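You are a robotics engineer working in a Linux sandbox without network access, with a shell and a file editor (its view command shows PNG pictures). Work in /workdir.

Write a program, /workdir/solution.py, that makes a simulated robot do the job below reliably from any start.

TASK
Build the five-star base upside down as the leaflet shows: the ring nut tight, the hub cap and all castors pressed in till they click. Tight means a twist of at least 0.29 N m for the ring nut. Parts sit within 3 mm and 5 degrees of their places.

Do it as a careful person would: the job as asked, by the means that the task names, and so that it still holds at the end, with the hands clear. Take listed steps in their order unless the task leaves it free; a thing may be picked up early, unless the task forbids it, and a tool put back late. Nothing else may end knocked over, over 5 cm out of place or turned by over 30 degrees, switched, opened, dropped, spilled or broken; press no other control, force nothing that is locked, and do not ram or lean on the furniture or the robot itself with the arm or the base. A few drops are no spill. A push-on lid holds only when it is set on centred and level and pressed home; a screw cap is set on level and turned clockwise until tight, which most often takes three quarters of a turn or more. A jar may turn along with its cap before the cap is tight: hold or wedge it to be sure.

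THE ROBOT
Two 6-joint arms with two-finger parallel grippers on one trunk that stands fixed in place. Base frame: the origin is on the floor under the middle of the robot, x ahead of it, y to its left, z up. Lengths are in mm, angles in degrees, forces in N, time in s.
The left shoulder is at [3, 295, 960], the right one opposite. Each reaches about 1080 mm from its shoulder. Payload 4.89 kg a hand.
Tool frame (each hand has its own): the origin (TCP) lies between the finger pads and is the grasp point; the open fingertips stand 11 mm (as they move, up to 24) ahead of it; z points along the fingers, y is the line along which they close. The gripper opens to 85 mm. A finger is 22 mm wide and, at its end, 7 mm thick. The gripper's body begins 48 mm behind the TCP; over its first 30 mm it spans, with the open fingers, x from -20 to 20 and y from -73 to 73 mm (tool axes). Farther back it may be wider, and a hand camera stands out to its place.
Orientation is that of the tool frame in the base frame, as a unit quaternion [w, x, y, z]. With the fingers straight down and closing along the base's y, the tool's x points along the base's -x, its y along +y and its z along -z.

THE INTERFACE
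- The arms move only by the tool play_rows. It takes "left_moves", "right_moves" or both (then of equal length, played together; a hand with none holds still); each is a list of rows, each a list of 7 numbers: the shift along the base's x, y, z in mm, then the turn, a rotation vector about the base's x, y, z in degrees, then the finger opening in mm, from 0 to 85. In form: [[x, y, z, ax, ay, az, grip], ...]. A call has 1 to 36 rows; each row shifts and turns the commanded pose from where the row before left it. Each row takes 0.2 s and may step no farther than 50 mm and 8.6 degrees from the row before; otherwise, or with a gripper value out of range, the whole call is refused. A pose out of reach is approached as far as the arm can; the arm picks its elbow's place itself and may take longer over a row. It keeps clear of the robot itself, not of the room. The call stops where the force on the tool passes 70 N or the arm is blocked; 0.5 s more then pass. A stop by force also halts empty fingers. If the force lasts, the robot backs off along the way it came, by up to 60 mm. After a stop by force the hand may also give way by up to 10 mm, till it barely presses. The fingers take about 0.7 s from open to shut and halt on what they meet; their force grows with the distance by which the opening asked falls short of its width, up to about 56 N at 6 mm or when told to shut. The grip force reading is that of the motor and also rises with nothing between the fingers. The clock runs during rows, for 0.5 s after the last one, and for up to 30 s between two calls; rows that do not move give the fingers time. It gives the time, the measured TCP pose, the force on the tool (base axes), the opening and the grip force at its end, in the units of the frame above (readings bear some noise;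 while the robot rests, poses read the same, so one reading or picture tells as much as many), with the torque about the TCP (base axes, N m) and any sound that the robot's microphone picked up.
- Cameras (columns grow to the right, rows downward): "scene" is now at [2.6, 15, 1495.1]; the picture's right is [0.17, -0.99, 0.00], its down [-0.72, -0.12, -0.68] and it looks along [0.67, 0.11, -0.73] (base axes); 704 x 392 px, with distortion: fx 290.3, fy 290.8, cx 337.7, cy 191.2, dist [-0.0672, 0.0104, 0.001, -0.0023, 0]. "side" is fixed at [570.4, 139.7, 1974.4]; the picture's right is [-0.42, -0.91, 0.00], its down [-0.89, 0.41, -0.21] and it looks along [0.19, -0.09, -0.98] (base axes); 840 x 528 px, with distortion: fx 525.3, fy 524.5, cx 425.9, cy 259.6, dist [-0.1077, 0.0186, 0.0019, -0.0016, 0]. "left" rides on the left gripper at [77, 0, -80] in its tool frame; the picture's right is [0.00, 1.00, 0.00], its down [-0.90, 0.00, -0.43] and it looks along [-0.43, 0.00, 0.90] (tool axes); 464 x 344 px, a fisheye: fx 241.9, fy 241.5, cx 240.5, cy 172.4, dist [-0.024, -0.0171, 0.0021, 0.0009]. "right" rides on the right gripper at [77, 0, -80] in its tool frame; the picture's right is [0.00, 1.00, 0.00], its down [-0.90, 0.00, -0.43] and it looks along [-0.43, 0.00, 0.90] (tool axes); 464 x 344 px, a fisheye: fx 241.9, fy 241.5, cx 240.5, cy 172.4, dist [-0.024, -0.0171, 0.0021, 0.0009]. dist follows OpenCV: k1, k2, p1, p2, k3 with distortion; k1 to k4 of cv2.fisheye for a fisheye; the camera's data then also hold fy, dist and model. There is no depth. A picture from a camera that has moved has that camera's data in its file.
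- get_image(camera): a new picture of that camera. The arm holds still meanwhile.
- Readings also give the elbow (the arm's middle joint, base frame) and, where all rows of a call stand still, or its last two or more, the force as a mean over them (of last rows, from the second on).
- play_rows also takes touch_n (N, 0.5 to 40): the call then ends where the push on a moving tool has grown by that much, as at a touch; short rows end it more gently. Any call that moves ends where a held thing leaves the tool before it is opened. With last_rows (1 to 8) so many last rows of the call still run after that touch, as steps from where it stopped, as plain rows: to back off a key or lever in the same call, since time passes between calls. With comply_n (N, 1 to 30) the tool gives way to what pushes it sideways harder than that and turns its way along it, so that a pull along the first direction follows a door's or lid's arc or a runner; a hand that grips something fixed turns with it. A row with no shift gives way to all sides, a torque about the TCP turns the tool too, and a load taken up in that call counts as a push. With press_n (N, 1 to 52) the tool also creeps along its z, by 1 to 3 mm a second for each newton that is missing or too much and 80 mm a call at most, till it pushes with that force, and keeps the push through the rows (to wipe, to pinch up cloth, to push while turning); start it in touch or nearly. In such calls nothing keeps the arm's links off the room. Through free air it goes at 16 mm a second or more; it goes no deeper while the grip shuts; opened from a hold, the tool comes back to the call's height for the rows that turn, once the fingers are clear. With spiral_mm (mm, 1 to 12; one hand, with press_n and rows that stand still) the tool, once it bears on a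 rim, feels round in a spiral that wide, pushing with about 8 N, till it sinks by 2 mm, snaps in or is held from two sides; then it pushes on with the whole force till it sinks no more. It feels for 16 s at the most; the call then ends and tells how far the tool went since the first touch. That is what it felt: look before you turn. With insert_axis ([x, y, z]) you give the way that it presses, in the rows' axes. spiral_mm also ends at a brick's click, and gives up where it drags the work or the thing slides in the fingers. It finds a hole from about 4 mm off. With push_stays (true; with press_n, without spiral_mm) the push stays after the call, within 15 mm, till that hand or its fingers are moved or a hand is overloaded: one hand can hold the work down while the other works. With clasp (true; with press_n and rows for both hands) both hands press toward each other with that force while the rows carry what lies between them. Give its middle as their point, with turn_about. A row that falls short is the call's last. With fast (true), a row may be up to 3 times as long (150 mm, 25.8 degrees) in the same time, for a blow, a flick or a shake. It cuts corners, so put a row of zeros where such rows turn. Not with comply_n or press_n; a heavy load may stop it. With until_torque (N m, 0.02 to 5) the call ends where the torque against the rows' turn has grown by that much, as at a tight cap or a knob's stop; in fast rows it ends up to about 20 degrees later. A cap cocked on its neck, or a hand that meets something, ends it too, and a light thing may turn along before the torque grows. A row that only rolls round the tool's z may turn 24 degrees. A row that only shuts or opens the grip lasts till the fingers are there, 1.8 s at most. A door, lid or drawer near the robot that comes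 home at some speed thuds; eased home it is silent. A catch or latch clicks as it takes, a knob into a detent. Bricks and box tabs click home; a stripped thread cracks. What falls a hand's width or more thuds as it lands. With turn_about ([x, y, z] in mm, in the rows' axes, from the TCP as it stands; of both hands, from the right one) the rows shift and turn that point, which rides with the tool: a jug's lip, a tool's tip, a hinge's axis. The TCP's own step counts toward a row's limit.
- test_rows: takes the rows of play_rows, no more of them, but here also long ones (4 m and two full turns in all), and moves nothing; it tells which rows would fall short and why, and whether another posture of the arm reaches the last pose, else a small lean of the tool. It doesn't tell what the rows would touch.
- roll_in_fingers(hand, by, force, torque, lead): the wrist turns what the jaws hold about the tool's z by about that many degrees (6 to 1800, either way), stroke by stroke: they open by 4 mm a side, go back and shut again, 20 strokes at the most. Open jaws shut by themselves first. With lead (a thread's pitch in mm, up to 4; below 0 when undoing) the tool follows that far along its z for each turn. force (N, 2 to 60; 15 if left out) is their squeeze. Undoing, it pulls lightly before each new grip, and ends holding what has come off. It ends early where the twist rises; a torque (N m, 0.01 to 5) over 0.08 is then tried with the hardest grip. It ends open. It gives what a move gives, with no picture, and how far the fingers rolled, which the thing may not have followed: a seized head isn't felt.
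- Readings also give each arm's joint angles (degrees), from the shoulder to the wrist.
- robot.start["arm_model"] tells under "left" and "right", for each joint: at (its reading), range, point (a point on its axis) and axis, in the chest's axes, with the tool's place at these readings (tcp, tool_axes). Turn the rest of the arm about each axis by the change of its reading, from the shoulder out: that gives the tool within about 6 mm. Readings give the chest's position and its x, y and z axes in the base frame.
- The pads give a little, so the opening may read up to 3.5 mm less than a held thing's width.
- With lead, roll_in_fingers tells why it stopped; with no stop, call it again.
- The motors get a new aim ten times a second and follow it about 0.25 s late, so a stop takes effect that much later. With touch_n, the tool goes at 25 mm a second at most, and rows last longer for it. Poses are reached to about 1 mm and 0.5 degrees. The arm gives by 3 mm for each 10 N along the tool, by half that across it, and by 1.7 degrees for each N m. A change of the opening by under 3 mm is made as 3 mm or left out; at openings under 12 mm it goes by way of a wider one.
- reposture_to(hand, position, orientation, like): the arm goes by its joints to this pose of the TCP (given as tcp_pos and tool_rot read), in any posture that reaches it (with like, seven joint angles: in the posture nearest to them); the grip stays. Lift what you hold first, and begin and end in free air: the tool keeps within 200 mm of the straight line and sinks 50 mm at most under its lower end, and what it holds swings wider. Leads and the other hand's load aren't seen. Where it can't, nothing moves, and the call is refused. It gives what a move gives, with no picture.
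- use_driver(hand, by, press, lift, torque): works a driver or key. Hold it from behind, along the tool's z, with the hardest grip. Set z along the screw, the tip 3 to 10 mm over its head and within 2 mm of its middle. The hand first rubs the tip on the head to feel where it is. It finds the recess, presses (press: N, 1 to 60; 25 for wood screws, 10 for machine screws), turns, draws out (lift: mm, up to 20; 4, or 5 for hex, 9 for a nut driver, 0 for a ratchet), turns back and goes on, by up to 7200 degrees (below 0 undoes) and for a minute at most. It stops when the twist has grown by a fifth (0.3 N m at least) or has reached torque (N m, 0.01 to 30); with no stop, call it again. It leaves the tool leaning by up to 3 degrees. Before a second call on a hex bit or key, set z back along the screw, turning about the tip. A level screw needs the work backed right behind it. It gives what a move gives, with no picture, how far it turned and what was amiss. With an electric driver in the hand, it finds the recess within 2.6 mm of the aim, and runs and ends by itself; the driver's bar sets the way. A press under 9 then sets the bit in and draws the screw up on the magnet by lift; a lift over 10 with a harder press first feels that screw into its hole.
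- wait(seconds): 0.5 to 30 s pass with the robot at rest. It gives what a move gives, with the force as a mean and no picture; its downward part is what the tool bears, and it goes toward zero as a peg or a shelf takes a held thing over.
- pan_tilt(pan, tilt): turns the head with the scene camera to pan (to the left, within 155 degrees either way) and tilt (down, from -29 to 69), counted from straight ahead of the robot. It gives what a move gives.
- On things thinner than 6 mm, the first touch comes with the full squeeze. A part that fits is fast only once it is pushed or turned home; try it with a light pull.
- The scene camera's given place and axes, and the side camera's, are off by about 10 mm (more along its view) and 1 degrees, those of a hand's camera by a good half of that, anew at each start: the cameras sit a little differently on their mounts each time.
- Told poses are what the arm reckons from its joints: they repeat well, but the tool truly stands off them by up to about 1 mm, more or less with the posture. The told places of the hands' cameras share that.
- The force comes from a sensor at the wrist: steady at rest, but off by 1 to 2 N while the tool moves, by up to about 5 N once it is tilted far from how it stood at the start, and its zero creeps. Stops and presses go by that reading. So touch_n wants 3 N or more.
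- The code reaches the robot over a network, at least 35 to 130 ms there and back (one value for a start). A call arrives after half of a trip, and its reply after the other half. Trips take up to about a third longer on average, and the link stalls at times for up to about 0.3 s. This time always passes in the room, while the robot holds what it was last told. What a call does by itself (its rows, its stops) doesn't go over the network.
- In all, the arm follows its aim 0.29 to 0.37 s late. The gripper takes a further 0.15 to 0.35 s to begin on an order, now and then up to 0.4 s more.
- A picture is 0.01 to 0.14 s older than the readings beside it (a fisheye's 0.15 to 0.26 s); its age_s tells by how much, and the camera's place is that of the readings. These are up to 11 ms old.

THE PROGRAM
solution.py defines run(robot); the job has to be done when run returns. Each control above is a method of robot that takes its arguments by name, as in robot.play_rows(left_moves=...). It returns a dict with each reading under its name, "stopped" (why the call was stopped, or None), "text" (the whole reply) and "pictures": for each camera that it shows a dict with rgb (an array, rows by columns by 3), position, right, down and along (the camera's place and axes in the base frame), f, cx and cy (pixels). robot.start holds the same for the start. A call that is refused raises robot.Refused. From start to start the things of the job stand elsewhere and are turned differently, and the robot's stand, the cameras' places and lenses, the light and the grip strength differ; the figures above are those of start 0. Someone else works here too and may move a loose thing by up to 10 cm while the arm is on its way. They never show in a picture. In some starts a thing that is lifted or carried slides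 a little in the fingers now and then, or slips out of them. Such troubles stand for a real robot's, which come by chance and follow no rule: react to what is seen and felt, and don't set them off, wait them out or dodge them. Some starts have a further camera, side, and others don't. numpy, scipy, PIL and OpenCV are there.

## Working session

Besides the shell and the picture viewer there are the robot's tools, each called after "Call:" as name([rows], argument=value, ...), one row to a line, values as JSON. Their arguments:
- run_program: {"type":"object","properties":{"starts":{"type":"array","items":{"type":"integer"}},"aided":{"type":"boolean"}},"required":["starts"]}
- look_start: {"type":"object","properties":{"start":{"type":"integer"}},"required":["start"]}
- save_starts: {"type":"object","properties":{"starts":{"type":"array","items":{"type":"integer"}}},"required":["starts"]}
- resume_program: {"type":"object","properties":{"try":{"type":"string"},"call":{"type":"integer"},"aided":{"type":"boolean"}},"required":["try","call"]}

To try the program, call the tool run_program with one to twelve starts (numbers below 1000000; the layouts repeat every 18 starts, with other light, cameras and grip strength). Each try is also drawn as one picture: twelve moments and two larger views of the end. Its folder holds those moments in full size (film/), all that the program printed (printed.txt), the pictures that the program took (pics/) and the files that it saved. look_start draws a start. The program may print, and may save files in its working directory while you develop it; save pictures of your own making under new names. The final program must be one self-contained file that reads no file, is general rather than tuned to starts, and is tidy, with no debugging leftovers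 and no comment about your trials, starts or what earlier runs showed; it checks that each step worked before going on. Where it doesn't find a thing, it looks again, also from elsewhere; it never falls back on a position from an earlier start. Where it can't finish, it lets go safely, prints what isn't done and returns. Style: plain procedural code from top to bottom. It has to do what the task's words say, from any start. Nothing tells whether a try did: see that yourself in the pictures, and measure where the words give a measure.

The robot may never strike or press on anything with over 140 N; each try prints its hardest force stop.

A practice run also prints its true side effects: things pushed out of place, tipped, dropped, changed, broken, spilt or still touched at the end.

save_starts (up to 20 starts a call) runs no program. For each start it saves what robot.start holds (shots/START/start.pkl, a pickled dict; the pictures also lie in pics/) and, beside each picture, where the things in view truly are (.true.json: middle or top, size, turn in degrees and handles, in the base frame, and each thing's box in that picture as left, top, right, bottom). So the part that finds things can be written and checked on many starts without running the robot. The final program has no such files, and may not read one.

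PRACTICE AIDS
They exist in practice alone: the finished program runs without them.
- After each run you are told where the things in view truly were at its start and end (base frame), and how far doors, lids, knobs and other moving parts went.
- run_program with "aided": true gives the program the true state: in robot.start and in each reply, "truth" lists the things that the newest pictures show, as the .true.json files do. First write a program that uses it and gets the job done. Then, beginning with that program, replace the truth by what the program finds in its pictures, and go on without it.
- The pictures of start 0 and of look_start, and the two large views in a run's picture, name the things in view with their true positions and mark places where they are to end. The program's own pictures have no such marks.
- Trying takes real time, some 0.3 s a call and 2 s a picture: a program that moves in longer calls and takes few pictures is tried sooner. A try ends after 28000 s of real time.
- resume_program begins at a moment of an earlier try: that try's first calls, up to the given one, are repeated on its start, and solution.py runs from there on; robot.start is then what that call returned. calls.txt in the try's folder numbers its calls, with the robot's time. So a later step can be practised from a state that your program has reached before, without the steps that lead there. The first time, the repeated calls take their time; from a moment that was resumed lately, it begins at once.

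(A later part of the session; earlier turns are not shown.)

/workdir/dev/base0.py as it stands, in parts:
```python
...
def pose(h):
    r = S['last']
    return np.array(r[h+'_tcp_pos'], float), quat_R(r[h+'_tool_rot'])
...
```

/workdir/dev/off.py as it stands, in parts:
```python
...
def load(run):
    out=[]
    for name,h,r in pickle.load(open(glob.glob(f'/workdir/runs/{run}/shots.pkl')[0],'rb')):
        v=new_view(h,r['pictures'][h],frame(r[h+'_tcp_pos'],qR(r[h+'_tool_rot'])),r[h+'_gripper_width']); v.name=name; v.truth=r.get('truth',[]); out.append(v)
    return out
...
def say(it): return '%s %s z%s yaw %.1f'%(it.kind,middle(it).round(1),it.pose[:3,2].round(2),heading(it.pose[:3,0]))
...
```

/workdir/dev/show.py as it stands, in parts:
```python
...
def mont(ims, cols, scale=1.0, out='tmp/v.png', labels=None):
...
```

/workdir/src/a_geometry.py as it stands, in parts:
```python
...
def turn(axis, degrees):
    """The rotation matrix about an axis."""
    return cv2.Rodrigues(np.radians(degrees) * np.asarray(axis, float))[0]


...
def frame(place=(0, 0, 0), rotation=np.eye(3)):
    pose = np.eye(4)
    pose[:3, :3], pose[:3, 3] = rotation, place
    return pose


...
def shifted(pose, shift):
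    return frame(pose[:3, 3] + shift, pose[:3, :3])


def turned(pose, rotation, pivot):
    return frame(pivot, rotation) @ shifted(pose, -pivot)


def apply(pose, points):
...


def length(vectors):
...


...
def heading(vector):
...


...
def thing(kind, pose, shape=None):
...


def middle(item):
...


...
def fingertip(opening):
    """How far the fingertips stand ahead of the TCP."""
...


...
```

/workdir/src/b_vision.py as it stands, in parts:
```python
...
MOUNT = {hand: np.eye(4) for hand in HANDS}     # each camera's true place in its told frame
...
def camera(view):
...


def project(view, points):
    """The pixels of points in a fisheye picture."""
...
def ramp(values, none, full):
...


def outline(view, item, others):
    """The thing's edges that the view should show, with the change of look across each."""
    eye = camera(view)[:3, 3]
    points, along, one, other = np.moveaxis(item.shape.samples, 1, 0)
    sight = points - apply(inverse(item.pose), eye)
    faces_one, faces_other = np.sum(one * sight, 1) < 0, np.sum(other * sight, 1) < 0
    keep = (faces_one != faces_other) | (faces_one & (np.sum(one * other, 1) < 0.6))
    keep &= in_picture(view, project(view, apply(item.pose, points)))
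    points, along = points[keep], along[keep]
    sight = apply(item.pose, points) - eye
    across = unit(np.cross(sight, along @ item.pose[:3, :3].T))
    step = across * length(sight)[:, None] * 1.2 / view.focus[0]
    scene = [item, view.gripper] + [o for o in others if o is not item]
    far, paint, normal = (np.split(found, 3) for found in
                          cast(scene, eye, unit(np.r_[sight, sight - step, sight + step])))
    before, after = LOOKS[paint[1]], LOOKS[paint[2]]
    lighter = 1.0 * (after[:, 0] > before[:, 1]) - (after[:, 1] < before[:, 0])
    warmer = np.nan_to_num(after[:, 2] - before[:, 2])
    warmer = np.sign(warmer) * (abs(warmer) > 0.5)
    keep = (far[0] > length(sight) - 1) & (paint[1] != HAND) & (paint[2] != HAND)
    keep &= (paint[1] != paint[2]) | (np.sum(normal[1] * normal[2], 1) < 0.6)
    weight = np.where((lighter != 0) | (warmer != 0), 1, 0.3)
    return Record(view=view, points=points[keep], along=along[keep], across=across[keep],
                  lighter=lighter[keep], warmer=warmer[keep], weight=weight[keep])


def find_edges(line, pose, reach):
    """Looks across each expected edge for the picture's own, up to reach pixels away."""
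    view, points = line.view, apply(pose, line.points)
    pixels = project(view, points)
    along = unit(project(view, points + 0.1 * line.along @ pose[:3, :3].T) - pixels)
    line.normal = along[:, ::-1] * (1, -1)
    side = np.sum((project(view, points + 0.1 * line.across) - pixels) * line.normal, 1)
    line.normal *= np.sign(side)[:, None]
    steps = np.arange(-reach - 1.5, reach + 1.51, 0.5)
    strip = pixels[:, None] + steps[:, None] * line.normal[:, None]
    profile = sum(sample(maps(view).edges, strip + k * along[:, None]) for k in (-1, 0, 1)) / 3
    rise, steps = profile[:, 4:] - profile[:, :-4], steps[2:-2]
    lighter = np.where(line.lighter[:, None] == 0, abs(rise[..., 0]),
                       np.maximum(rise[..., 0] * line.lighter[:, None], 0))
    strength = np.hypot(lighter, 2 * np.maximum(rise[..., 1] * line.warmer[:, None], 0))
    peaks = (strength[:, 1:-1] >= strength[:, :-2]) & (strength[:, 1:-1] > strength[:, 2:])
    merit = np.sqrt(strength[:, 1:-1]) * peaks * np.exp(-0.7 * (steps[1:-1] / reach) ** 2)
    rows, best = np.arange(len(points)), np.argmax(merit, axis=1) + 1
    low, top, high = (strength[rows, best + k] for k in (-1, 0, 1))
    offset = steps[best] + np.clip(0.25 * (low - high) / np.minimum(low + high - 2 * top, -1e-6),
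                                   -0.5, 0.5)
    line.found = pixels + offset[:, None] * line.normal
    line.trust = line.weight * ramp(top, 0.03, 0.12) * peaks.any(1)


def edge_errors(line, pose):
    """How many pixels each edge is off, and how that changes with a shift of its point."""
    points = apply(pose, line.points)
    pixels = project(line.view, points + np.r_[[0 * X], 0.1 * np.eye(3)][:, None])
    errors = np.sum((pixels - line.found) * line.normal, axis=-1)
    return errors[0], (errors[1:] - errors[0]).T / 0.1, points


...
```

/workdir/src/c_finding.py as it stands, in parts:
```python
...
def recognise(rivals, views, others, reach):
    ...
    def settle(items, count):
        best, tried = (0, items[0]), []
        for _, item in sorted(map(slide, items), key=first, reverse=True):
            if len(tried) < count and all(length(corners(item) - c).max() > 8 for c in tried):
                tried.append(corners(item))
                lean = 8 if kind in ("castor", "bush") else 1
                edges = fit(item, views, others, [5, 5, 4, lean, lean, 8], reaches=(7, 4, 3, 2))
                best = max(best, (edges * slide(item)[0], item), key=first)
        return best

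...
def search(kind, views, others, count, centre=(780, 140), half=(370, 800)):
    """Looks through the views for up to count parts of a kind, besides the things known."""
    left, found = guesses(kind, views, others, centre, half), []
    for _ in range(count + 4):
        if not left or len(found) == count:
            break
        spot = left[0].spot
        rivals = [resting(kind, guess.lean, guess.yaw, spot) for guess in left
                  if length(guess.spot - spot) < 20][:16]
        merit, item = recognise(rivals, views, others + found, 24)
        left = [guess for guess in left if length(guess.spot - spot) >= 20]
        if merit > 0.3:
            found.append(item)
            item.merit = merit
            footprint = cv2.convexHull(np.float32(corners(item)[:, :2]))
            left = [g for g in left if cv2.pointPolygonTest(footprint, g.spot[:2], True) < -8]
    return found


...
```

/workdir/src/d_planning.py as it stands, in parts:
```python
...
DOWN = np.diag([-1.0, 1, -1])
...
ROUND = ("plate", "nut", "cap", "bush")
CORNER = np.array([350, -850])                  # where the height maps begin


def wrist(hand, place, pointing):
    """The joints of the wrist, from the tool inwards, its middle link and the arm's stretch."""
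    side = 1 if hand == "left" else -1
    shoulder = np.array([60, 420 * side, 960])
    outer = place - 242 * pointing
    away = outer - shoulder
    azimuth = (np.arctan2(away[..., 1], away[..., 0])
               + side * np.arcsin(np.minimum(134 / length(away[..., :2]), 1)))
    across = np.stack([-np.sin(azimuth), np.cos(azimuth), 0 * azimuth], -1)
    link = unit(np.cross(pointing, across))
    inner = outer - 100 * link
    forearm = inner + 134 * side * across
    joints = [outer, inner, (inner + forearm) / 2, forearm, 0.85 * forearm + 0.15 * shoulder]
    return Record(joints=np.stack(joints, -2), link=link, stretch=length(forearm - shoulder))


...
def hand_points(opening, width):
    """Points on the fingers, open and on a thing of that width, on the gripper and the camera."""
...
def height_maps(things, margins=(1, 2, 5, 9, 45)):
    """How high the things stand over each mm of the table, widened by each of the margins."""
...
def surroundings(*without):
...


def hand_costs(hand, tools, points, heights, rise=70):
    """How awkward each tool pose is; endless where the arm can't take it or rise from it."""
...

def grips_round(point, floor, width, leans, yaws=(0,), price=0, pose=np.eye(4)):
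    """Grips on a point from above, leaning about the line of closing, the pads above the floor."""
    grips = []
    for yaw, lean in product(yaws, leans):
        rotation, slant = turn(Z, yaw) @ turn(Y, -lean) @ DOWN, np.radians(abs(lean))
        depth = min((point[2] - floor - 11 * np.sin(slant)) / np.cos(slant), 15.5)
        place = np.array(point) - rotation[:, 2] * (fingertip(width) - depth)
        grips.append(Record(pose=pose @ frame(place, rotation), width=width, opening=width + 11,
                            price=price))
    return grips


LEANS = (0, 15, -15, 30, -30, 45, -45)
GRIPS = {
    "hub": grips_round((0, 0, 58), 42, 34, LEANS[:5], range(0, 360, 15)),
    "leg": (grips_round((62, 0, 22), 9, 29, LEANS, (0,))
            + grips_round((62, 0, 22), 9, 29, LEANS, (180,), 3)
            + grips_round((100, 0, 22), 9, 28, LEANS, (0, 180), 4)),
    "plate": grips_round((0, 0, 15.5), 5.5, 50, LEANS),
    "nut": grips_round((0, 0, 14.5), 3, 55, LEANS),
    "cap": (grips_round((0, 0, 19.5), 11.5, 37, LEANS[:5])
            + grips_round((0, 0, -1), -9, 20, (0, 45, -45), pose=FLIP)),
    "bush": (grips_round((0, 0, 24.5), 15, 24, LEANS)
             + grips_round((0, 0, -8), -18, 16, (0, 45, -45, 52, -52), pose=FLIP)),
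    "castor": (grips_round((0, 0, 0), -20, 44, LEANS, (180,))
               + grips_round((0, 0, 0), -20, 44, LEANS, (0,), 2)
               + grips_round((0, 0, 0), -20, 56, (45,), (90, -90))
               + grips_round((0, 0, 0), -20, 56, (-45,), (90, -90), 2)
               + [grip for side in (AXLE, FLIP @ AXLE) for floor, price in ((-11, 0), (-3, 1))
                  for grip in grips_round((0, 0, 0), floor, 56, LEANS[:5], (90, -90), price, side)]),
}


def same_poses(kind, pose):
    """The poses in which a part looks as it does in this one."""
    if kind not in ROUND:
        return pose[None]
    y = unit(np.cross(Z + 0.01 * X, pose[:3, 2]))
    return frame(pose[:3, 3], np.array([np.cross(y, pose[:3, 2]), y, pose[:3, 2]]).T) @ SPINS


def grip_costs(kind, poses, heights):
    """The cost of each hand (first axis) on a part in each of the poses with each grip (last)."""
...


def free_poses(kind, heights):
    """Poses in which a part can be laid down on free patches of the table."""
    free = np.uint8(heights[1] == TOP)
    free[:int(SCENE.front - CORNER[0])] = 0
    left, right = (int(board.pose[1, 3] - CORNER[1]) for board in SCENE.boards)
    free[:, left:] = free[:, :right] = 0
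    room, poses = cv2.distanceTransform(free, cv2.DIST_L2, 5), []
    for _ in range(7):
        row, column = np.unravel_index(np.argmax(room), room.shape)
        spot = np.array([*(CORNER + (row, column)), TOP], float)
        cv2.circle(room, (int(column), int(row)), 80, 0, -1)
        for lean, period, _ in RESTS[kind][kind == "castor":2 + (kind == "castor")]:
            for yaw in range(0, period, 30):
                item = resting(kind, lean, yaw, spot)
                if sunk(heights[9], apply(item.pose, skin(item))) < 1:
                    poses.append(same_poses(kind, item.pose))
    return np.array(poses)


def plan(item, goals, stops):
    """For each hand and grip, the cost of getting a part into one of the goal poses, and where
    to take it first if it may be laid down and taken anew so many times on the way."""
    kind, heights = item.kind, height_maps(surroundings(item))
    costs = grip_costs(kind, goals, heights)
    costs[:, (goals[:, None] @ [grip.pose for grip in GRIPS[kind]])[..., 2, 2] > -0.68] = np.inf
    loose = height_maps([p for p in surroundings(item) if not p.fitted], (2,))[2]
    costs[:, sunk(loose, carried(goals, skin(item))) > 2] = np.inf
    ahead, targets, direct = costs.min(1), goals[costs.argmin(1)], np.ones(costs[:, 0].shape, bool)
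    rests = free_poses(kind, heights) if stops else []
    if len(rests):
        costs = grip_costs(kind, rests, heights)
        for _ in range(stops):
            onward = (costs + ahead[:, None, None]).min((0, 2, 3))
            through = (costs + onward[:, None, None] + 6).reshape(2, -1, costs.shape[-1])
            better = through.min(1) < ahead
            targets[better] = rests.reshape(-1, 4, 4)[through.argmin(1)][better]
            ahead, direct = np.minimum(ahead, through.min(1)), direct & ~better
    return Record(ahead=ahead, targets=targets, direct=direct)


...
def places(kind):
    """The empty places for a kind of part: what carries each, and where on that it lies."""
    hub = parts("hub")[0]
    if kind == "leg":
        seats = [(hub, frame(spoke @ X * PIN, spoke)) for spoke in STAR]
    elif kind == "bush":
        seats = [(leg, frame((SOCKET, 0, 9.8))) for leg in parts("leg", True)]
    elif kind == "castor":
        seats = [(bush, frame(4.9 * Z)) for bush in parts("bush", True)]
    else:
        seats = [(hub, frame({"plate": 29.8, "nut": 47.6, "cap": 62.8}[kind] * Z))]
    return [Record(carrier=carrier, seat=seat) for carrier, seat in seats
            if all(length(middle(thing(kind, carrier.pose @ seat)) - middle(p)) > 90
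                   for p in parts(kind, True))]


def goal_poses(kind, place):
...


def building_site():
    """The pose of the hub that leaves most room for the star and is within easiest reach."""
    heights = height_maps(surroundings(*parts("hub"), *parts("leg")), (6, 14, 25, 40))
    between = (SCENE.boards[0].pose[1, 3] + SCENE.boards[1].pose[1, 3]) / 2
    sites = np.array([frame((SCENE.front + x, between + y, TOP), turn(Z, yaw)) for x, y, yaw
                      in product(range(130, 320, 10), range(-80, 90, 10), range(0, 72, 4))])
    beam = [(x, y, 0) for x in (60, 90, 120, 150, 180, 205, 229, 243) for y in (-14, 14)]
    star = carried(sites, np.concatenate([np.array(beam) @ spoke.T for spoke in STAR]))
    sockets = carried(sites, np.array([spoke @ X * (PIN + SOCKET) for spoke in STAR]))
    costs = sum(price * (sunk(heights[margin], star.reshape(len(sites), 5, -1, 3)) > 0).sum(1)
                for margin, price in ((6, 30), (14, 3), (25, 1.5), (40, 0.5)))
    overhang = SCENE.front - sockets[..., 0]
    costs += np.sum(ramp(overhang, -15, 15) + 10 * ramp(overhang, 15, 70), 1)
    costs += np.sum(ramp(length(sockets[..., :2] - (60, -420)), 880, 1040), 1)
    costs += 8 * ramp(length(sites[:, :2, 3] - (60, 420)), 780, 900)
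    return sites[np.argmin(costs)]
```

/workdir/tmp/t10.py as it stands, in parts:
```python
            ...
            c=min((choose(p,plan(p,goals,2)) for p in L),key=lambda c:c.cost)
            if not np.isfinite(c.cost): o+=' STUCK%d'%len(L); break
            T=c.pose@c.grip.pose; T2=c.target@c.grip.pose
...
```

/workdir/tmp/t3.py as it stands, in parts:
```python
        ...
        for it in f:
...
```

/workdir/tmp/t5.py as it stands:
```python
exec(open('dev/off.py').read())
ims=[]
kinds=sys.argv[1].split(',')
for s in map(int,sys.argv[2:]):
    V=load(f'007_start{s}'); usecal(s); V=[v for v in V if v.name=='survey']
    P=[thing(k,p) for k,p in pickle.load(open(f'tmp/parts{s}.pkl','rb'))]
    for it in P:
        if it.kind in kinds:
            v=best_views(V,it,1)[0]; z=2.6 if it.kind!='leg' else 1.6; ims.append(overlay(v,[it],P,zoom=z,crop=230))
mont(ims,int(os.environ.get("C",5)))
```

```bash
cd /workdir; python3 - <<'E'
s=open('src/b_vision.py').read()
old=s[s.index('def edge_errors('):]
new='''def edge_errors(line):
    """How many pixels each edge is off, and how that changes with a shift of its point."""
    points = apply(line.item.pose, line.points)
    pixels = project(line.view, points + np.r_[[0 * X], 0.1 * np.eye(3)][:, None])
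    errors = np.sum((pixels - line.found) * line.normal, axis=-1)
    return errors[0], (errors[1:] - errors[0]).T / 0.1, points


def fit(items, views, others, slack, axes=np.eye(3), reaches=(6, 4, 2.5, 2), calibrate=None):
    """Moves things as one till their edges lie on the pictures'; gives the share that match.

    slack is how far they are likely to be off along and about the axes (three mm, three degrees).
    With calibrate, that hand's camera is moved on its mount as well.
    """
    spread = np.r_[slack, [8, 8, 8, 1.5, 1.5, 1.5] if calibrate else []]
    moved, score = np.zeros(len(spread)), 0
    for reach in reaches:
        lines = [outline(view, item, others) for view, item in product(views, items)]
        lines = [line for line in lines if len(line.points)]
        if sum(line.weight.sum() for line in lines) < 10:
            return 0
        for line in lines:
            find_edges(line, reach)
        trust = np.concatenate([line.trust for line in lines])
        for _ in range(4):
            errors, slopes, pivot = [], [], middle(items[0])
            for line in lines:
                error, slope, points = edge_errors(line)
                blocks = [slope @ axes, np.radians(np.cross(points - pivot, slope)) @ axes]
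                if calibrate:
                    eye = camera(line.view)
                    blocks += [-slope @ eye[:3, :3],
                               -np.radians(np.cross(points - eye[:3, 3], slope)) @ eye[:3, :3]]
                errors.append(error)
                slopes.append(np.hstack(blocks))
            errors, slopes = np.concatenate(errors), np.concatenate(slopes)
            weighted = slopes.T * trust / (1 + (errors / (0.3 * reach)) ** 2) / 4
            step = -np.linalg.solve(weighted @ slopes + np.diag(spread ** -2.0),
                                    weighted @ errors + moved / spread ** 2)
            moved += step
            for item in items:
                item.pose = shifted(turned(item.pose, turn(axes @ step[3:6], 1), pivot),
                                    axes @ step[:3])
            if calibrate:
                MOUNT[calibrate] = MOUNT[calibrate] @ frame(step[6:9], turn(step[9:], 1))
        score = trust @ ramp(abs(errors), 1.6, 0.8) / sum(line.weight.sum() for line in lines)
    return score
'''
s=s.replace(old,new)
s=s.replace('''    return Record(view=view, points=points[keep], along=along[keep], across=across[keep],
                  lighter=lighter[keep], warmer=warmer[keep], weight=weight[keep])''','''    return Record(view=view, item=item, points=points[keep], along=along[keep], across=across[keep],
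                  lighter=lighter[keep], warmer=warmer[keep], weight=weight[keep])''')
s=s.replace('''def find_edges(line, pose, reach):''','''def find_edges(line, reach):''')
s=s.replace('''    view, points = line.view, apply(pose, line.points)
''','''    view, pose = line.view, line.item.pose
    points = apply(pose, line.points)
''')
open('src/b_vision.py','w').write(s)
s=open('src/c_finding.py').read()
s=s.replace('edges = fit(item, views,','edges = fit([item], views,')
s=s.replace('            item.merit = merit\n','            item.merit = merit  #DBG\n')
open('src/c_finding.py','w').write(s)

s=open('src/d_planning.py').read()
s=s.replace('''CORNER = np.array([350, -850])                  # where the height maps begin
''','''CORNER = np.array([350, -850])                  # where the height maps begin
SHOULDERS = {"left": np.array([60, 420, 960]), "right": np.array([60, -420, 960])}
LENS, SIGHT = np.array([77, 0, -80]), np.array([-0.43, 0, 0.903])   # the camera on the tool
''')
s=s.replace('''    side = 1 if hand == "left" else -1
    shoulder = np.array([60, 420 * side, 960])
''','''    shoulder = SHOULDERS[hand]
    side = np.sign(shoulder[1])
''')
s=s.replace('"nut": 47.6','"nut": 54')
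s=s.replace('''    costs = grip_costs(kind, goals, heights)
    costs[:, (goals''','''    # A bush is let go above its seat, where the fingertips meet the leg, and slides home.
    costs = grip_costs(kind, frame(6 * Z * (kind == "bush")) @ goals, heights)
    costs[:, (goals''')
s=s.replace('''    rests = free_poses(kind, heights) if stops else []''','''    rests = free_poses(item) if stops else []''')
s=s.replace('''def free_poses(kind, heights):
    """Poses in which a part can be laid down on free patches of the table."""
    free =''','''def free_poses(part):
    """Poses in which a part can be laid down on patches of the table that are to stay free."""
    legs = [thing("leg", goal_poses("leg", place)[0]) for place in places("leg")]
    kind, heights = part.kind, height_maps(surroundings(part) + legs, (1, 9))
    free =''')
s=s.replace('''costs += np.sum(ramp(length(sockets[..., :2] - (60, -420)), 880, 1040), 1)
    costs += 8 * ramp(length(sites[:, :2, 3] - (60, 420)), 780, 900)''','''costs += np.sum(ramp(length((sockets - SHOULDERS["right"])[..., :2]), 880, 1040), 1)
    costs += 8 * ramp(length((sites[:, :3, 3] - SHOULDERS["left"])[:, :2]), 780, 900)''')
s=s.replace('''def grips_round(''','''def viewpoint(hand, point, like, distance):
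    """A pose, turned much like the one given, from which the hand's camera looks at a point."""
    outward = turn(Z, heading(point - SHOULDERS[hand]))
    tools = []
    for lean, yaw in product(range(0, 61, 6), range(0, 360, 15)):
        rotation = outward @ turn(Y, -lean) @ outward.T @ turn(Z, yaw) @ DOWN
        tools.append(frame(point - rotation @ (LENS + distance * SIGHT), rotation))
    tools = np.array(tools)
    unlike = np.arccos(np.clip((np.sum(tools[:, :3, :3] * like, (1, 2)) - 1) / 2, -1, 1))
    slant = ramp(tools[:, 2, :3] @ SIGHT, -0.85, -0.4)
    heights, points = height_maps(surroundings()), hand_points(85, 85) + 10 * Z
    for rise in (0, 30, 60, 100):
        costs = hand_costs(hand, frame(rise * Z) @ tools, points, heights, 0) + 3 * (unlike + slant)
        if np.isfinite(costs.min()):
            return shifted(tools[np.argmin(costs)], rise * Z)
    return None


def grips_round(''')
open('src/d_planning.py','w').write(s)
E
grep -n "fit(" dev/off.py tmp/t5.py tmp/t3.py; python3 tmp/t10.py 0 1 2 3 4 5 > tmp/p1 & python3 tmp/t10.py 6 7 8 9 10 11 > tmp/p2; wait; cat tmp/p1 tmp/p2 | grep -v "plate:" | cut -c1-170
```

```text
0 site [190.  116.5] 4 (0.1s) hub l 0.0 leg: l0(0>0) l0(0>0) l0(0>0) l1(0>0) l1(0>0) [3s]
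   bush: STUCK5 [1s]
   castor: NOPLACE [0s]
1 site [190.   201.86] 8 (0.1s) hub l 0.0 leg: l0(0>0) l0(0>0) l0(0>0) l1(0>0) l2(15>15) [2s]
   bush: STUCK5 [1s]
   castor: NOPLACE [0s]
2 site [200.  186.5] 0 (0.1s) hub l 0.0 leg: l0(0>0) l0(0>0) l0(0>0) l1(0>0) l1(0>0) [3s]
   bush: STUCK5 [1s]
   castor: NOPLACE [0s]
3 site [180. 257.] 4 (0.1s) hub l 0.0 leg: l0(0>0) l0(0>0) l0(0>0) l1(0>0) l1(0>0) [2s]
   bush: STUCK5 [1s]
   castor: NOPLACE [0s]
4 site [190.   311.23] 0 (0.1s) hub l 0.0 leg: l0(0>0) l0(0>0) l0(0>0) l1(0>0) [2s]
   bush: STUCK5 [1s]
   castor: NOPLACE [0s]
5 site [190.  256.5] 8 (0.1s) hub l 0.0 leg: l0(0>0) l0(0>0) l0(0>0) l1(0>0) l1(0>0) [2s]
   bush: STUCK5 [2s]
   castor: NOPLACE [0s]
6 site [200.  194.5] 16 (0.1s) hub l 0.0 leg: l0(0>0) l0(0>0) l0(0>0) l0(0>0) l1(0>0) [3s]
   bush: STUCK5 [1s]
   castor: NOPLACE [0s]
7 site [190.  256.5] 0 (0.1s) hub l 0.0 leg: l0(0>0) l0(0>0) l0(0>0) l1(0>0) l1(15>15) [2s]
   bush: STUCK5 [1s]
   castor: NOPLACE [0s]
8 site [170.  256.5] 0 (0.1s) hub l 0.0 leg: l0(0>0) l0(0>0) l0(0>0) l1(0>0) l1(0>0) [3s]
   bush: STUCK5 [2s]
   castor: NOPLACE [0s]
9 site [190. 210.] 8 (0.1s) hub l 0.5 leg: l0(0>0) l0(0>0) l0(0>0) l1(0>0) l1(0>0) [2s]
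   bush: STUCK5 [1s]
   castor: NOPLACE [0s]
10 site [170.   268.37] 4 (0.1s) hub l 0.0 leg: l0(0>0) l0(0>0) l0(0>0) l1(0>0) l1(0>0) [2s]
   bush: STUCK5 [2s]
   castor: NOPLACE [0s]
11 site [180.   184.62] 4 (0.1s) hub l 0.6 leg: l0(0>0) l0(0>0) l0(0>0) l1(0>0) l1(0>0) [2s]
   bush: STUCK5 [1s]
   castor: NOPLACE [0s]
```

```bash
cd /workdir; sed -i 's/frame(6 \* Z \* (kind == "bush"))/frame(8 * Z * (kind == "bush"))/' src/d_planning.py; python3 tmp/t10.py 0 1 2 3 4 5 > tmp/p1 & python3 tmp/t10.py 6 7 8 9 10 11 > tmp/p2; wait; cat tmp/p1 tmp/p2 | grep -v "plate:" | grep -v site | cut -c1-170
python3 - <<'E'
exec(open('dev/off.py').read())
ims=pickle.load(open('tmp/ims0.pkl','rb'))+pickle.load(open('tmp/ims6.pkl','rb'))
mont(ims,3,0.36)
E
```

```text
   bush: r0(0>0) r0(0>0) l0(0>0) r0(15>15) l2(30>30) [4s]
   castor: r0(0>0) r1(0>0) r0(0>0) r*10(0>0) l4(45>45) STUCK1 [6s]
   bush: l0(0>0) l0(0>0) r0(0>0) l1(15>15) l2(30>30) [4s]
   castor: r0(0>0) r*10(0>0) l4(45>45) r*11(17>15) l4(45>45) r*13(15>15) l4(45>45) r*13(15>15) l4(45>45) [9s]
   bush: r0(0>0) l0(0>0) l0(0>0) r1(15>15) l2(15>15) [4s]
   castor: r0(0>0) r4(45>45) r4(45>45) r*10(0>0) l4(45>45) r*13(14>30) l4(45>45) [7s]
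   bush: l0(0>0) r0(0>0) r0(0>0) l0(0>0) STUCK1 [4s]
   castor: r0(0>0) l4(29>45) r4(45>45) l*10(0>0) l4(45>45) NOPLACE [7s]
   bush: l0(0>0) l0(0>0) l0(0>0) r*8(0>0) l2(30>30) NOPLACE [5s]
   castor: r1(15>15) r3(30>30) l5(45>45) r*12(0>0) l4(45>45) NOPLACE [6s]
   bush: r0(0>0) l0(0>0) r0(0>0) l0(0>0) l1(0>0) [5s]
   castor: r0(0>0) r5(59>45) r*11(15>15) l4(45>45) r*13(15>15) l4(45>45) STUCK1 [8s]
   bush: l0(0>0) l0(0>0) r0(0>0) r1(15>15) l2(15>15) [4s]
   castor: r5(55>45) r*10(0>0) l4(45>45) l*10(17>0) l4(45>45) r*11(0>0) l4(45>45) STUCK1 [10s]
   bush: r0(0>0) l0(0>0) l0(0>0) r1(0>0) l2(30>30) [4s]
   castor: l4(45>45) l*12(15>15) l4(45>45) r*13(30>30) l4(45>45) r*17(30>30) l4(45>45) r*17(30>30) l4(45>45) [10s]
   bush: l0(0>0) r0(0>0) l0(0>0) r1(0>0) STUCK1 [4s]
   castor: r4(45>45) r*10(0>0) l4(45>45) l*12(0>0) l4(45>45) l*15(0>0) l4(45>45) NOPLACE [9s]
   bush: r0(0>0) l0(0>0) r1(15>15) l1(15>15) r*11(33>34) l4(49>30) [4s]
   castor: r7(45>45) l*14(30>30) l4(45>45) r*15(15>15) l4(45>45) r*21(0>0) l4(45>45) STUCK1 [9s]
   bush: r0(0>0) l0(0>0) l0(0>0) r0(0>0) l1(15>15) [5s]
   castor: l4(34>45) r*10(12>0) l4(45>45) l*11(0>0) r4(45>45) r*13(15>15) l4(45>45) r*15(30>30) l4(45>45) [10s]
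   bush: l0(0>0) l0(0>0) r1(15>15) l4(45>45) r*11(30>34) l4(49>30) [4s]
   castor: r1(0>0) r*10(15>0) r4(45>45) r*10(0>0) r4(45>45) r*10(0>0) l4(45>45) STUCK1 [9s]
```

View /workdir/tmp/v.png

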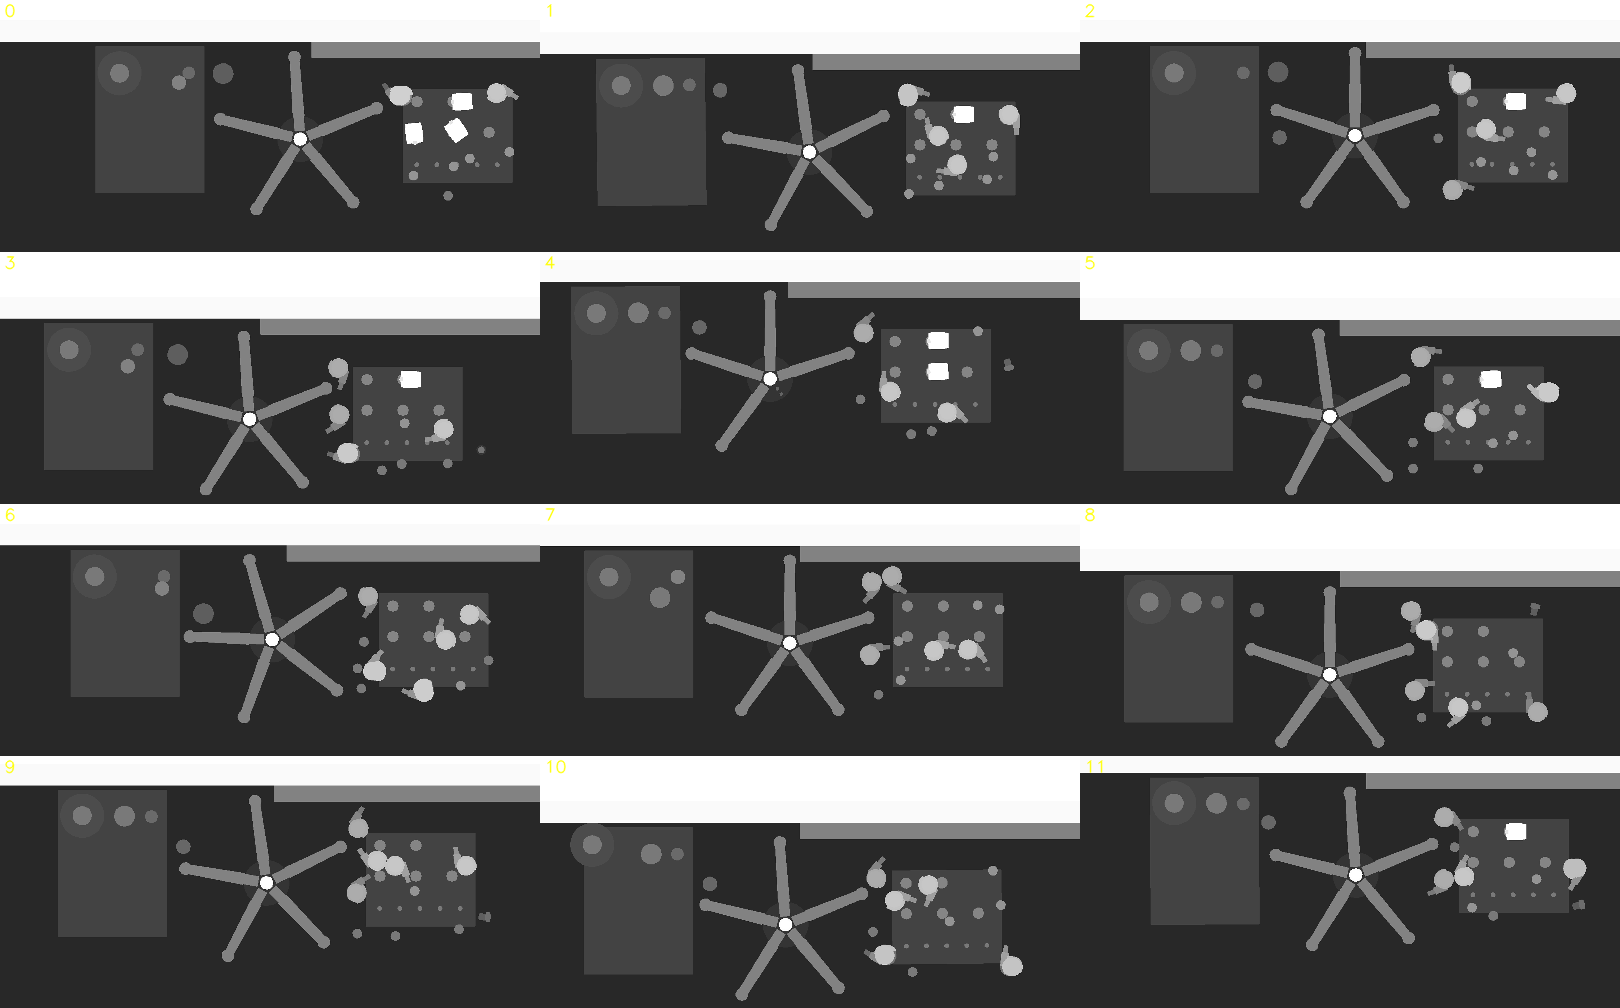

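```bash
cd /workdir; python3 - <<'E'
s=open('tmp/t10.py').read()
s=s.replace("""o+=' STUCK%d'%len(L); break""","""
                o+=' STUCK%d'%len(L); p=L[0]; w=plan(p,goals,2); h=height_maps(surroundings(p)); g=grip_costs(kind,same_poses(kind,p.pose),h).min(1); w0=plan(p,goals,0)
                print(s,say(p),'y',p.pose[:3,1].round(2),'pick',np.argwhere(np.isfinite(g)).tolist(),'ahead',np.isfinite(w.ahead).sum(),'direct',np.argwhere(np.isfinite(w0.ahead)).tolist(),'rests',len(free_poses(p)),[ (pl.carrier.pose@pl.seat)[:2,3].round() for pl in places(kind)]); break""")
open('tmp/t10.py','w').write(s)
E
python3 tmp/t10.py 0 3 5 6 > tmp/p1 & python3 tmp/t10.py 8 9 11 > tmp/p2; wait; cat tmp/p1 tmp/p2 | grep " pick " | cut -c1-420
```

```text
0 castor [ 883.1 -163.1  768. ] z[-0.79 -0.57  0.22] yaw 129.2 y [-0.01 -0.34 -0.94] pick [] ahead 104 direct [[0, 0], [0, 1], [0, 2], [0, 3], [0, 4], [0, 5], [0, 6], [0, 7], [0, 8], [0, 9], [0, 10], [0, 11], [0, 12], [0, 13], [0, 14], [0, 15], [0, 16], [0, 17], [1, 6], [1, 12]] rests 165 [array([819., 339.])]
3 bush [ 600.8 -386.3  751.2] z[-0.01  0.02 -1.  ] yaw -0.4 y [-0.01 -1.   -0.02] pick [[0, 8], [0, 9], [0, 10], [0, 11], [1, 7], [1, 8], [1, 9], [1, 10], [1, 11]] ahead 14 direct [[0, 0], [0, 1], [0, 2], [0, 3], [0, 4], [0, 5], [0, 6]] rests 91 [array([914., 273.])]
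5 castor [680.8 -33.3 762. ] z[0.73 0.68 0.  ] yaw -46.9 y [ 0.  0. -1.] pick [] ahead 102 direct [[0, 0], [0, 1], [0, 2], [0, 3], [0, 4], [0, 5], [0, 6], [0, 7], [0, 8], [0, 9], [0, 10], [0, 11], [0, 12], [0, 13], [0, 14], [0, 15], [0, 16], [0, 17]] rests 166 [array([921., 288.])]
6 castor [ 771.8 -286.3  771. ] z[-0.98  0.17  0.  ] yaw 80.0 y [-0.  0. -1.] pick [] ahead 116 direct [[0, 0], [0, 1], [0, 2], [0, 3], [0, 4], [0, 5], [0, 6], [0, 7], [0, 8], [0, 9], [0, 10], [0, 11], [0, 12], [0, 13], [0, 14], [0, 15], [0, 16], [0, 17], [1, 0], [1, 1], [1, 2], [1, 3], [1, 4], [1, 5], [1, 6], [1, 7], [1, 8], [1, 9], [1, 10], [1, 11], [1, 12], [1, 13], [1, 14], [1, 15], [1, 16], [1, 17]] rests 168 [a
8 bush [ 857.1 -312.3  748.4] z[ 0.95 -0.19  0.23] yaw 78.5 y [-0.23  0.04  0.97] pick [] ahead 14 direct [[0, 0], [0, 1], [0, 2], [0, 3], [0, 4], [0, 5], [0, 6], [1, 1], [1, 2], [1, 3], [1, 4], [1, 5], [1, 6]] rests 91 [array([491., 391.])]
9 castor [ 847.2 -147.2  771. ] z[0.94 0.33 0.  ] yaw -70.5 y [ 0.  0. -1.] pick [] ahead 102 direct [[0, 0], [0, 1], [0, 2], [0, 3], [0, 4], [0, 5], [0, 6], [0, 7], [0, 8], [0, 9], [0, 10], [0, 11], [0, 12], [0, 13], [0, 14], [0, 15], [0, 16], [0, 17]] rests 165 [array([838., 435.])]
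11 castor [982.1 -61.3 762. ] z[0.82 0.58 0.  ] yaw -54.8 y [ 0.  0. -1.] pick [] ahead 94 direct [[0, 4], [0, 5], [0, 6], [0, 10], [0, 12], [0, 13], [0, 14], [0, 15], [0, 16], [0, 17]] rests 168 [array([1048.,  201.])]
```

```bash
cd /workdir; python3 - <<'E'
s=open('src/d_planning.py').read()
old=s[s.index('def grips_round('):s.index('def same_poses(')]
new='''def grips_round(point, floor, width, leans, yaws=(0,), price=0, pose=np.eye(4)):
    """Grips on a point from above, leaning about the line of closing, the pads above the floor."""
    grips, height = [], point[2] - floor
    for yaw, lean in product(yaws, leans):
        rotation, slant = turn(Z, yaw) @ turn(Y, -lean) @ DOWN, np.radians(abs(lean))
        inset = min(height / (2 * np.sin(slant) + 1e-9), 11)
        depth = min((height - inset * np.sin(slant)) / np.cos(slant), 15.5)
        place = point - rotation @ (np.sign(lean) * (11 - inset), 0, fingertip(width) - depth)
        grips.append(Record(pose=pose @ frame(place, rotation), width=width, opening=width + 11,
                            price=price))
    return grips


LEANS = (0, 15, -15, 30, -30, 45, -45)
LYING = frame(rotation=turn(Y, 78.6))           # has z up where a bush lies on its side
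GRIPS = {
    "hub": grips_round((0, 0, 58), 42, 34, LEANS[:5], range(0, 360, 15)),
    "leg": (grips_round((62, 0, 22), 9, 29, LEANS, (0,))
            + grips_round((62, 0, 22), 9, 29, LEANS, (180,), 3)
            + grips_round((100, 0, 22), 9, 28, LEANS, (0, 180), 4)),
    "plate": grips_round((0, 0, 15.5), 5.5, 50, LEANS),
    "nut": grips_round((0, 0, 14.5), 3, 55, LEANS),
    "cap": grips_round((0, 0, 19.5), 11.5, 37, LEANS),
    "bush": (grips_round((0, 0, 24.5), 15, 24, LEANS)
             + grips_round((0, 0, -8), -18, 16, LEANS[:5], pose=FLIP)
             + grips_round((-22, 0, 4.6), -5, 24, (0, 20, -20, 40, -40), (0, 180), 1, LYING)
             + grips_round((-2, 0, 0.6), -5, 16, (-50,), (0,), 1, LYING)
             + grips_round((-2, 0, 0.6), -5, 16, (50,), (180,), 1, LYING)),
    "castor": (grips_round((0, 0, 0), -20, 44, LEANS, (180,))
               + grips_round((0, 0, 0), -20, 44, LEANS, (0,), 2)
               + grips_round((0, 0, 0), -20, 56, (45,), (90, -90))
               + grips_round((0, 0, 0), -20, 56, (-45,), (90, -90), 2)
               + [grip for side in (AXLE, FLIP @ AXLE)
                  for height, floor, price in ((4, -11, 0), (16, 4, 1))
                  for grip in grips_round((0, 0, height), floor, 56, LEANS[:5], (90, -90), price, side)
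                  + grips_round((0, 0, height), floor, 54, (0, 20, -20), (60, 120, -60, -120), price + 1, side)]),
}


'''
s=s.replace(old,new)
open('src/d_planning.py','w').write(s)
E
cat > tmp/t12.py <<'E'
exec(open('dev/off.py').read())
for k in ('bush','castor'):
  for i,g in enumerate(GRIPS[k][:24]):
    tips=apply(g.pose,np.array([(x,0,fingertip(g.width)) for x in (-11,11)]))
    if k=='bush' or i>13: print(k,i,g.pose[:3,2].round(2),tips.round(1).tolist())
E
python3 tmp/t12.py | head -24
python3 tmp/t10.py 0 1 2 3 4 5 > tmp/p1 & python3 tmp/t10.py 6 7 8 9 10 11 > tmp/p2; wait; cat tmp/p1 tmp/p2 | grep -v "plate:" | grep -v site | cut -c1-200
```

```text
bush 0 [ 0.  0. -1.] [[11.0, 0.0, 15.0], [-11.0, 0.0, 15.0]]
bush 1 [ 0.26  0.   -0.97] [[12.4, 0.0, 20.7], [-8.8, 0.0, 15.0]]
bush 2 [-0.26  0.   -0.97] [[8.8, 0.0, 15.0], [-12.4, 0.0, 20.7]]
bush 3 [ 0.5   0.   -0.87] [[13.6, 0.0, 26.0], [-5.5, 0.0, 15.0]]
bush 4 [-0.5   0.   -0.87] [[5.5, 0.0, 15.0], [-13.6, 0.0, 26.0]]
bush 5 [ 0.71  0.   -0.71] [[15.6, 0.0, 30.6], [0.0, 0.0, 15.0]]
bush 6 [-0.71  0.   -0.71] [[-0.0, 0.0, 15.0], [-15.6, 0.0, 30.6]]
bush 7 [0. 0. 1.] [[11.0, 0.0, 18.0], [-11.0, 0.0, 18.0]]
bush 8 [0.26 0.   0.97] [[12.5, 0.0, 12.3], [-8.7, 0.0, 18.0]]
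bush 9 [-0.26  0.    0.97] [[8.7, 0.0, 18.0], [-12.5, 0.0, 12.3]]
bush 10 [0.5  0.   0.87] [[13.3, 0.0, 7.0], [-5.8, 0.0, 18.0]]
bush 11 [-0.5   0.    0.87] [[5.8, 0.0, 18.0], [-13.3, 0.0, 7.0]]
bush 12 [-0.98  0.   -0.2 ] [[-7.1, 0.0, 9.8], [-11.4, 0.0, 31.4]]
bush 13 [-0.85  0.   -0.52] [[0.6, 0.0, 9.8], [-10.9, 0.0, 28.6]]
bush 14 [-0.99  0.    0.15] [[-7.6, 0.0, 12.5], [-4.3, 0.0, 34.3]]
bush 15 [-0.62  0.   -0.78] [[7.6, 0.0, 8.5], [-9.6, 0.0, 22.2]]
bush 16 [-0.88  0.    0.48] [[-8.9, 0.0, 18.9], [1.6, 0.0, 38.2]]
bush 17 [-0.98  0.   -0.2 ] [[-11.4, 0.0, 31.4], [-7.1, -0.0, 9.8]]
bush 18 [-0.99  0.    0.15] [[-4.3, 0.0, 34.3], [-7.6, -0.0, 12.5]]
bush 19 [-0.85 -0.   -0.52] [[-10.9, 0.0, 28.6], [0.6, -0.0, 9.8]]
bush 20 [-0.88  0.    0.48] [[1.6, 0.0, 38.2], [-8.9, -0.0, 18.9]]
bush 21 [-0.62 -0.   -0.78] [[-9.6, 0.0, 22.2], [7.6, -0.0, 8.5]]
bush 22 [-0.78  0.    0.62] [[-5.5, 0.0, 1.9], [8.2, 0.0, 19.1]]
bush 23 [-0.78  0.    0.62] [[8.2, 0.0, 19.1], [-5.5, 0.0, 1.9]]
   bush: r0(0>0) r0(0>0) l0(0>0) r0(15>15) l3(30>30) [8s]
   castor: r0(0>0) r1(0>0) r0(0>0) r*10(0>0) l4(45>45) r*13(7>20) l4(45>45) [11s]
   bush: l0(0>0) l0(0>0) r0(0>0) l1(15>15) l3(30>30) [7s]
   castor: r0(0>0) r*10(0>0) l4(45>45) r*11(17>15) l4(45>45) r*12(0>0) l4(45>45) r*12(0>0) l4(45>45) [16s]
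   bush: r0(0>0) l0(0>0) l0(0>0) r1(15>15) l2(15>15) [7s]
   castor: r0(0>0) r4(45>45) r4(45>45) r*10(0>0) l4(45>45) r*12(14>30) l4(45>45) [11s]
   bush: l0(0>0) r0(0>0) r0(0>0) l0(0>0) l*23(50>50) l*11(20>59) l0(0>0) [9s]
   castor: r0(0>0) l4(29>45) r4(45>45) l*10(0>0) l4(45>45) r*12(0>0) l4(45>45) [13s]
   bush: l0(0>0) l0(0>0) l0(0>0) r*8(0>0) l2(30>30) NOPLACE [8s]
   castor: r1(15>15) r3(30>30) l5(45>45) r*12(0>0) l4(45>45) NOPLACE [11s]
   bush: r0(0>0) l0(0>0) r0(0>0) l0(0>0) l1(0>0) [11s]
   castor: r0(0>0) r5(59>45) r*11(15>15) l4(45>45) r*11(15>15) l4(45>45) r*15(0>0) l4(45>45) [19s]
   bush: l0(0>0) l0(0>0) r0(0>0) r1(15>15) l2(15>15) [7s]
   castor: r5(55>45) r*10(0>0) l4(45>45) l*10(17>0) l4(45>45) r*11(0>0) l4(45>45) r*12(0>0) l4(45>45) [16s]
   bush: r0(0>0) l0(0>0) l0(0>0) r1(0>0) l3(30>30) [8s]
   castor: l4(45>45) r*12(0>0) l4(45>45) r*12(0>0) l4(45>45) l*14(15>15) l4(45>45) r*15(20>20) l4(45>45) [16s]
   bush: l0(0>0) r0(0>0) l0(0>0) r1(0>0) r*20(18>20) l*11(20>59) l0(0>0) [9s]
   castor: r4(45>45) r*10(0>0) l4(45>45) l*12(0>0) l4(45>45) l*12(0>0) l4(45>45) l*13(21>15) l4(45>45) [17s]
9 castor [948.7 -43.5 762. ] z[-0.84  0.54  0.  ] yaw 57.5 y [-0.  0. -1.] pick [] ahead 198 direct [[0, 0], [0, 1], [0, 2], [0, 3], [0, 4], [0, 5], [0, 6], [0, 7], [0, 8], [0, 9], [0, 10], [0, 11], [
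   bush: r0(0>0) l0(0>0) r1(15>15) l1(15>15) r*13(19>59) l2(30>30) [9s]
   castor: r7(45>45) r*12(0>0) l4(45>45) r*14(0>0) r4(45>45) r*12(0>0) l4(45>45) STUCK1 [17s]
   bush: r0(0>0) l0(0>0) l0(0>0) r0(0>0) l1(15>15) [9s]
   castor: l4(34>45) r*10(12>0) l4(45>45) l*11(0>0) r4(45>45) r*12(0>0) l4(45>45) r*12(0>0) l4(45>45) [22s]
11 bush [ 735.5 -433.9  747.6] z[ 0.23 -0.94  0.26] yaw 14.2 y [-0.08  0.25  0.96] pick [] ahead 38 direct [[0, 3], [0, 4], [0, 5], [0, 6]] rests 91 [array([1048.,  201.])]
   bush: l0(0>0) l0(0>0) r1(15>15) l4(45>45) STUCK1 [8s]
   castor: r1(0>0) r*10(15>0) r4(45>45) r*10(0>0) r4(45>45) r*10(0>0) l4(45>45) NOPLACE [14s]
```

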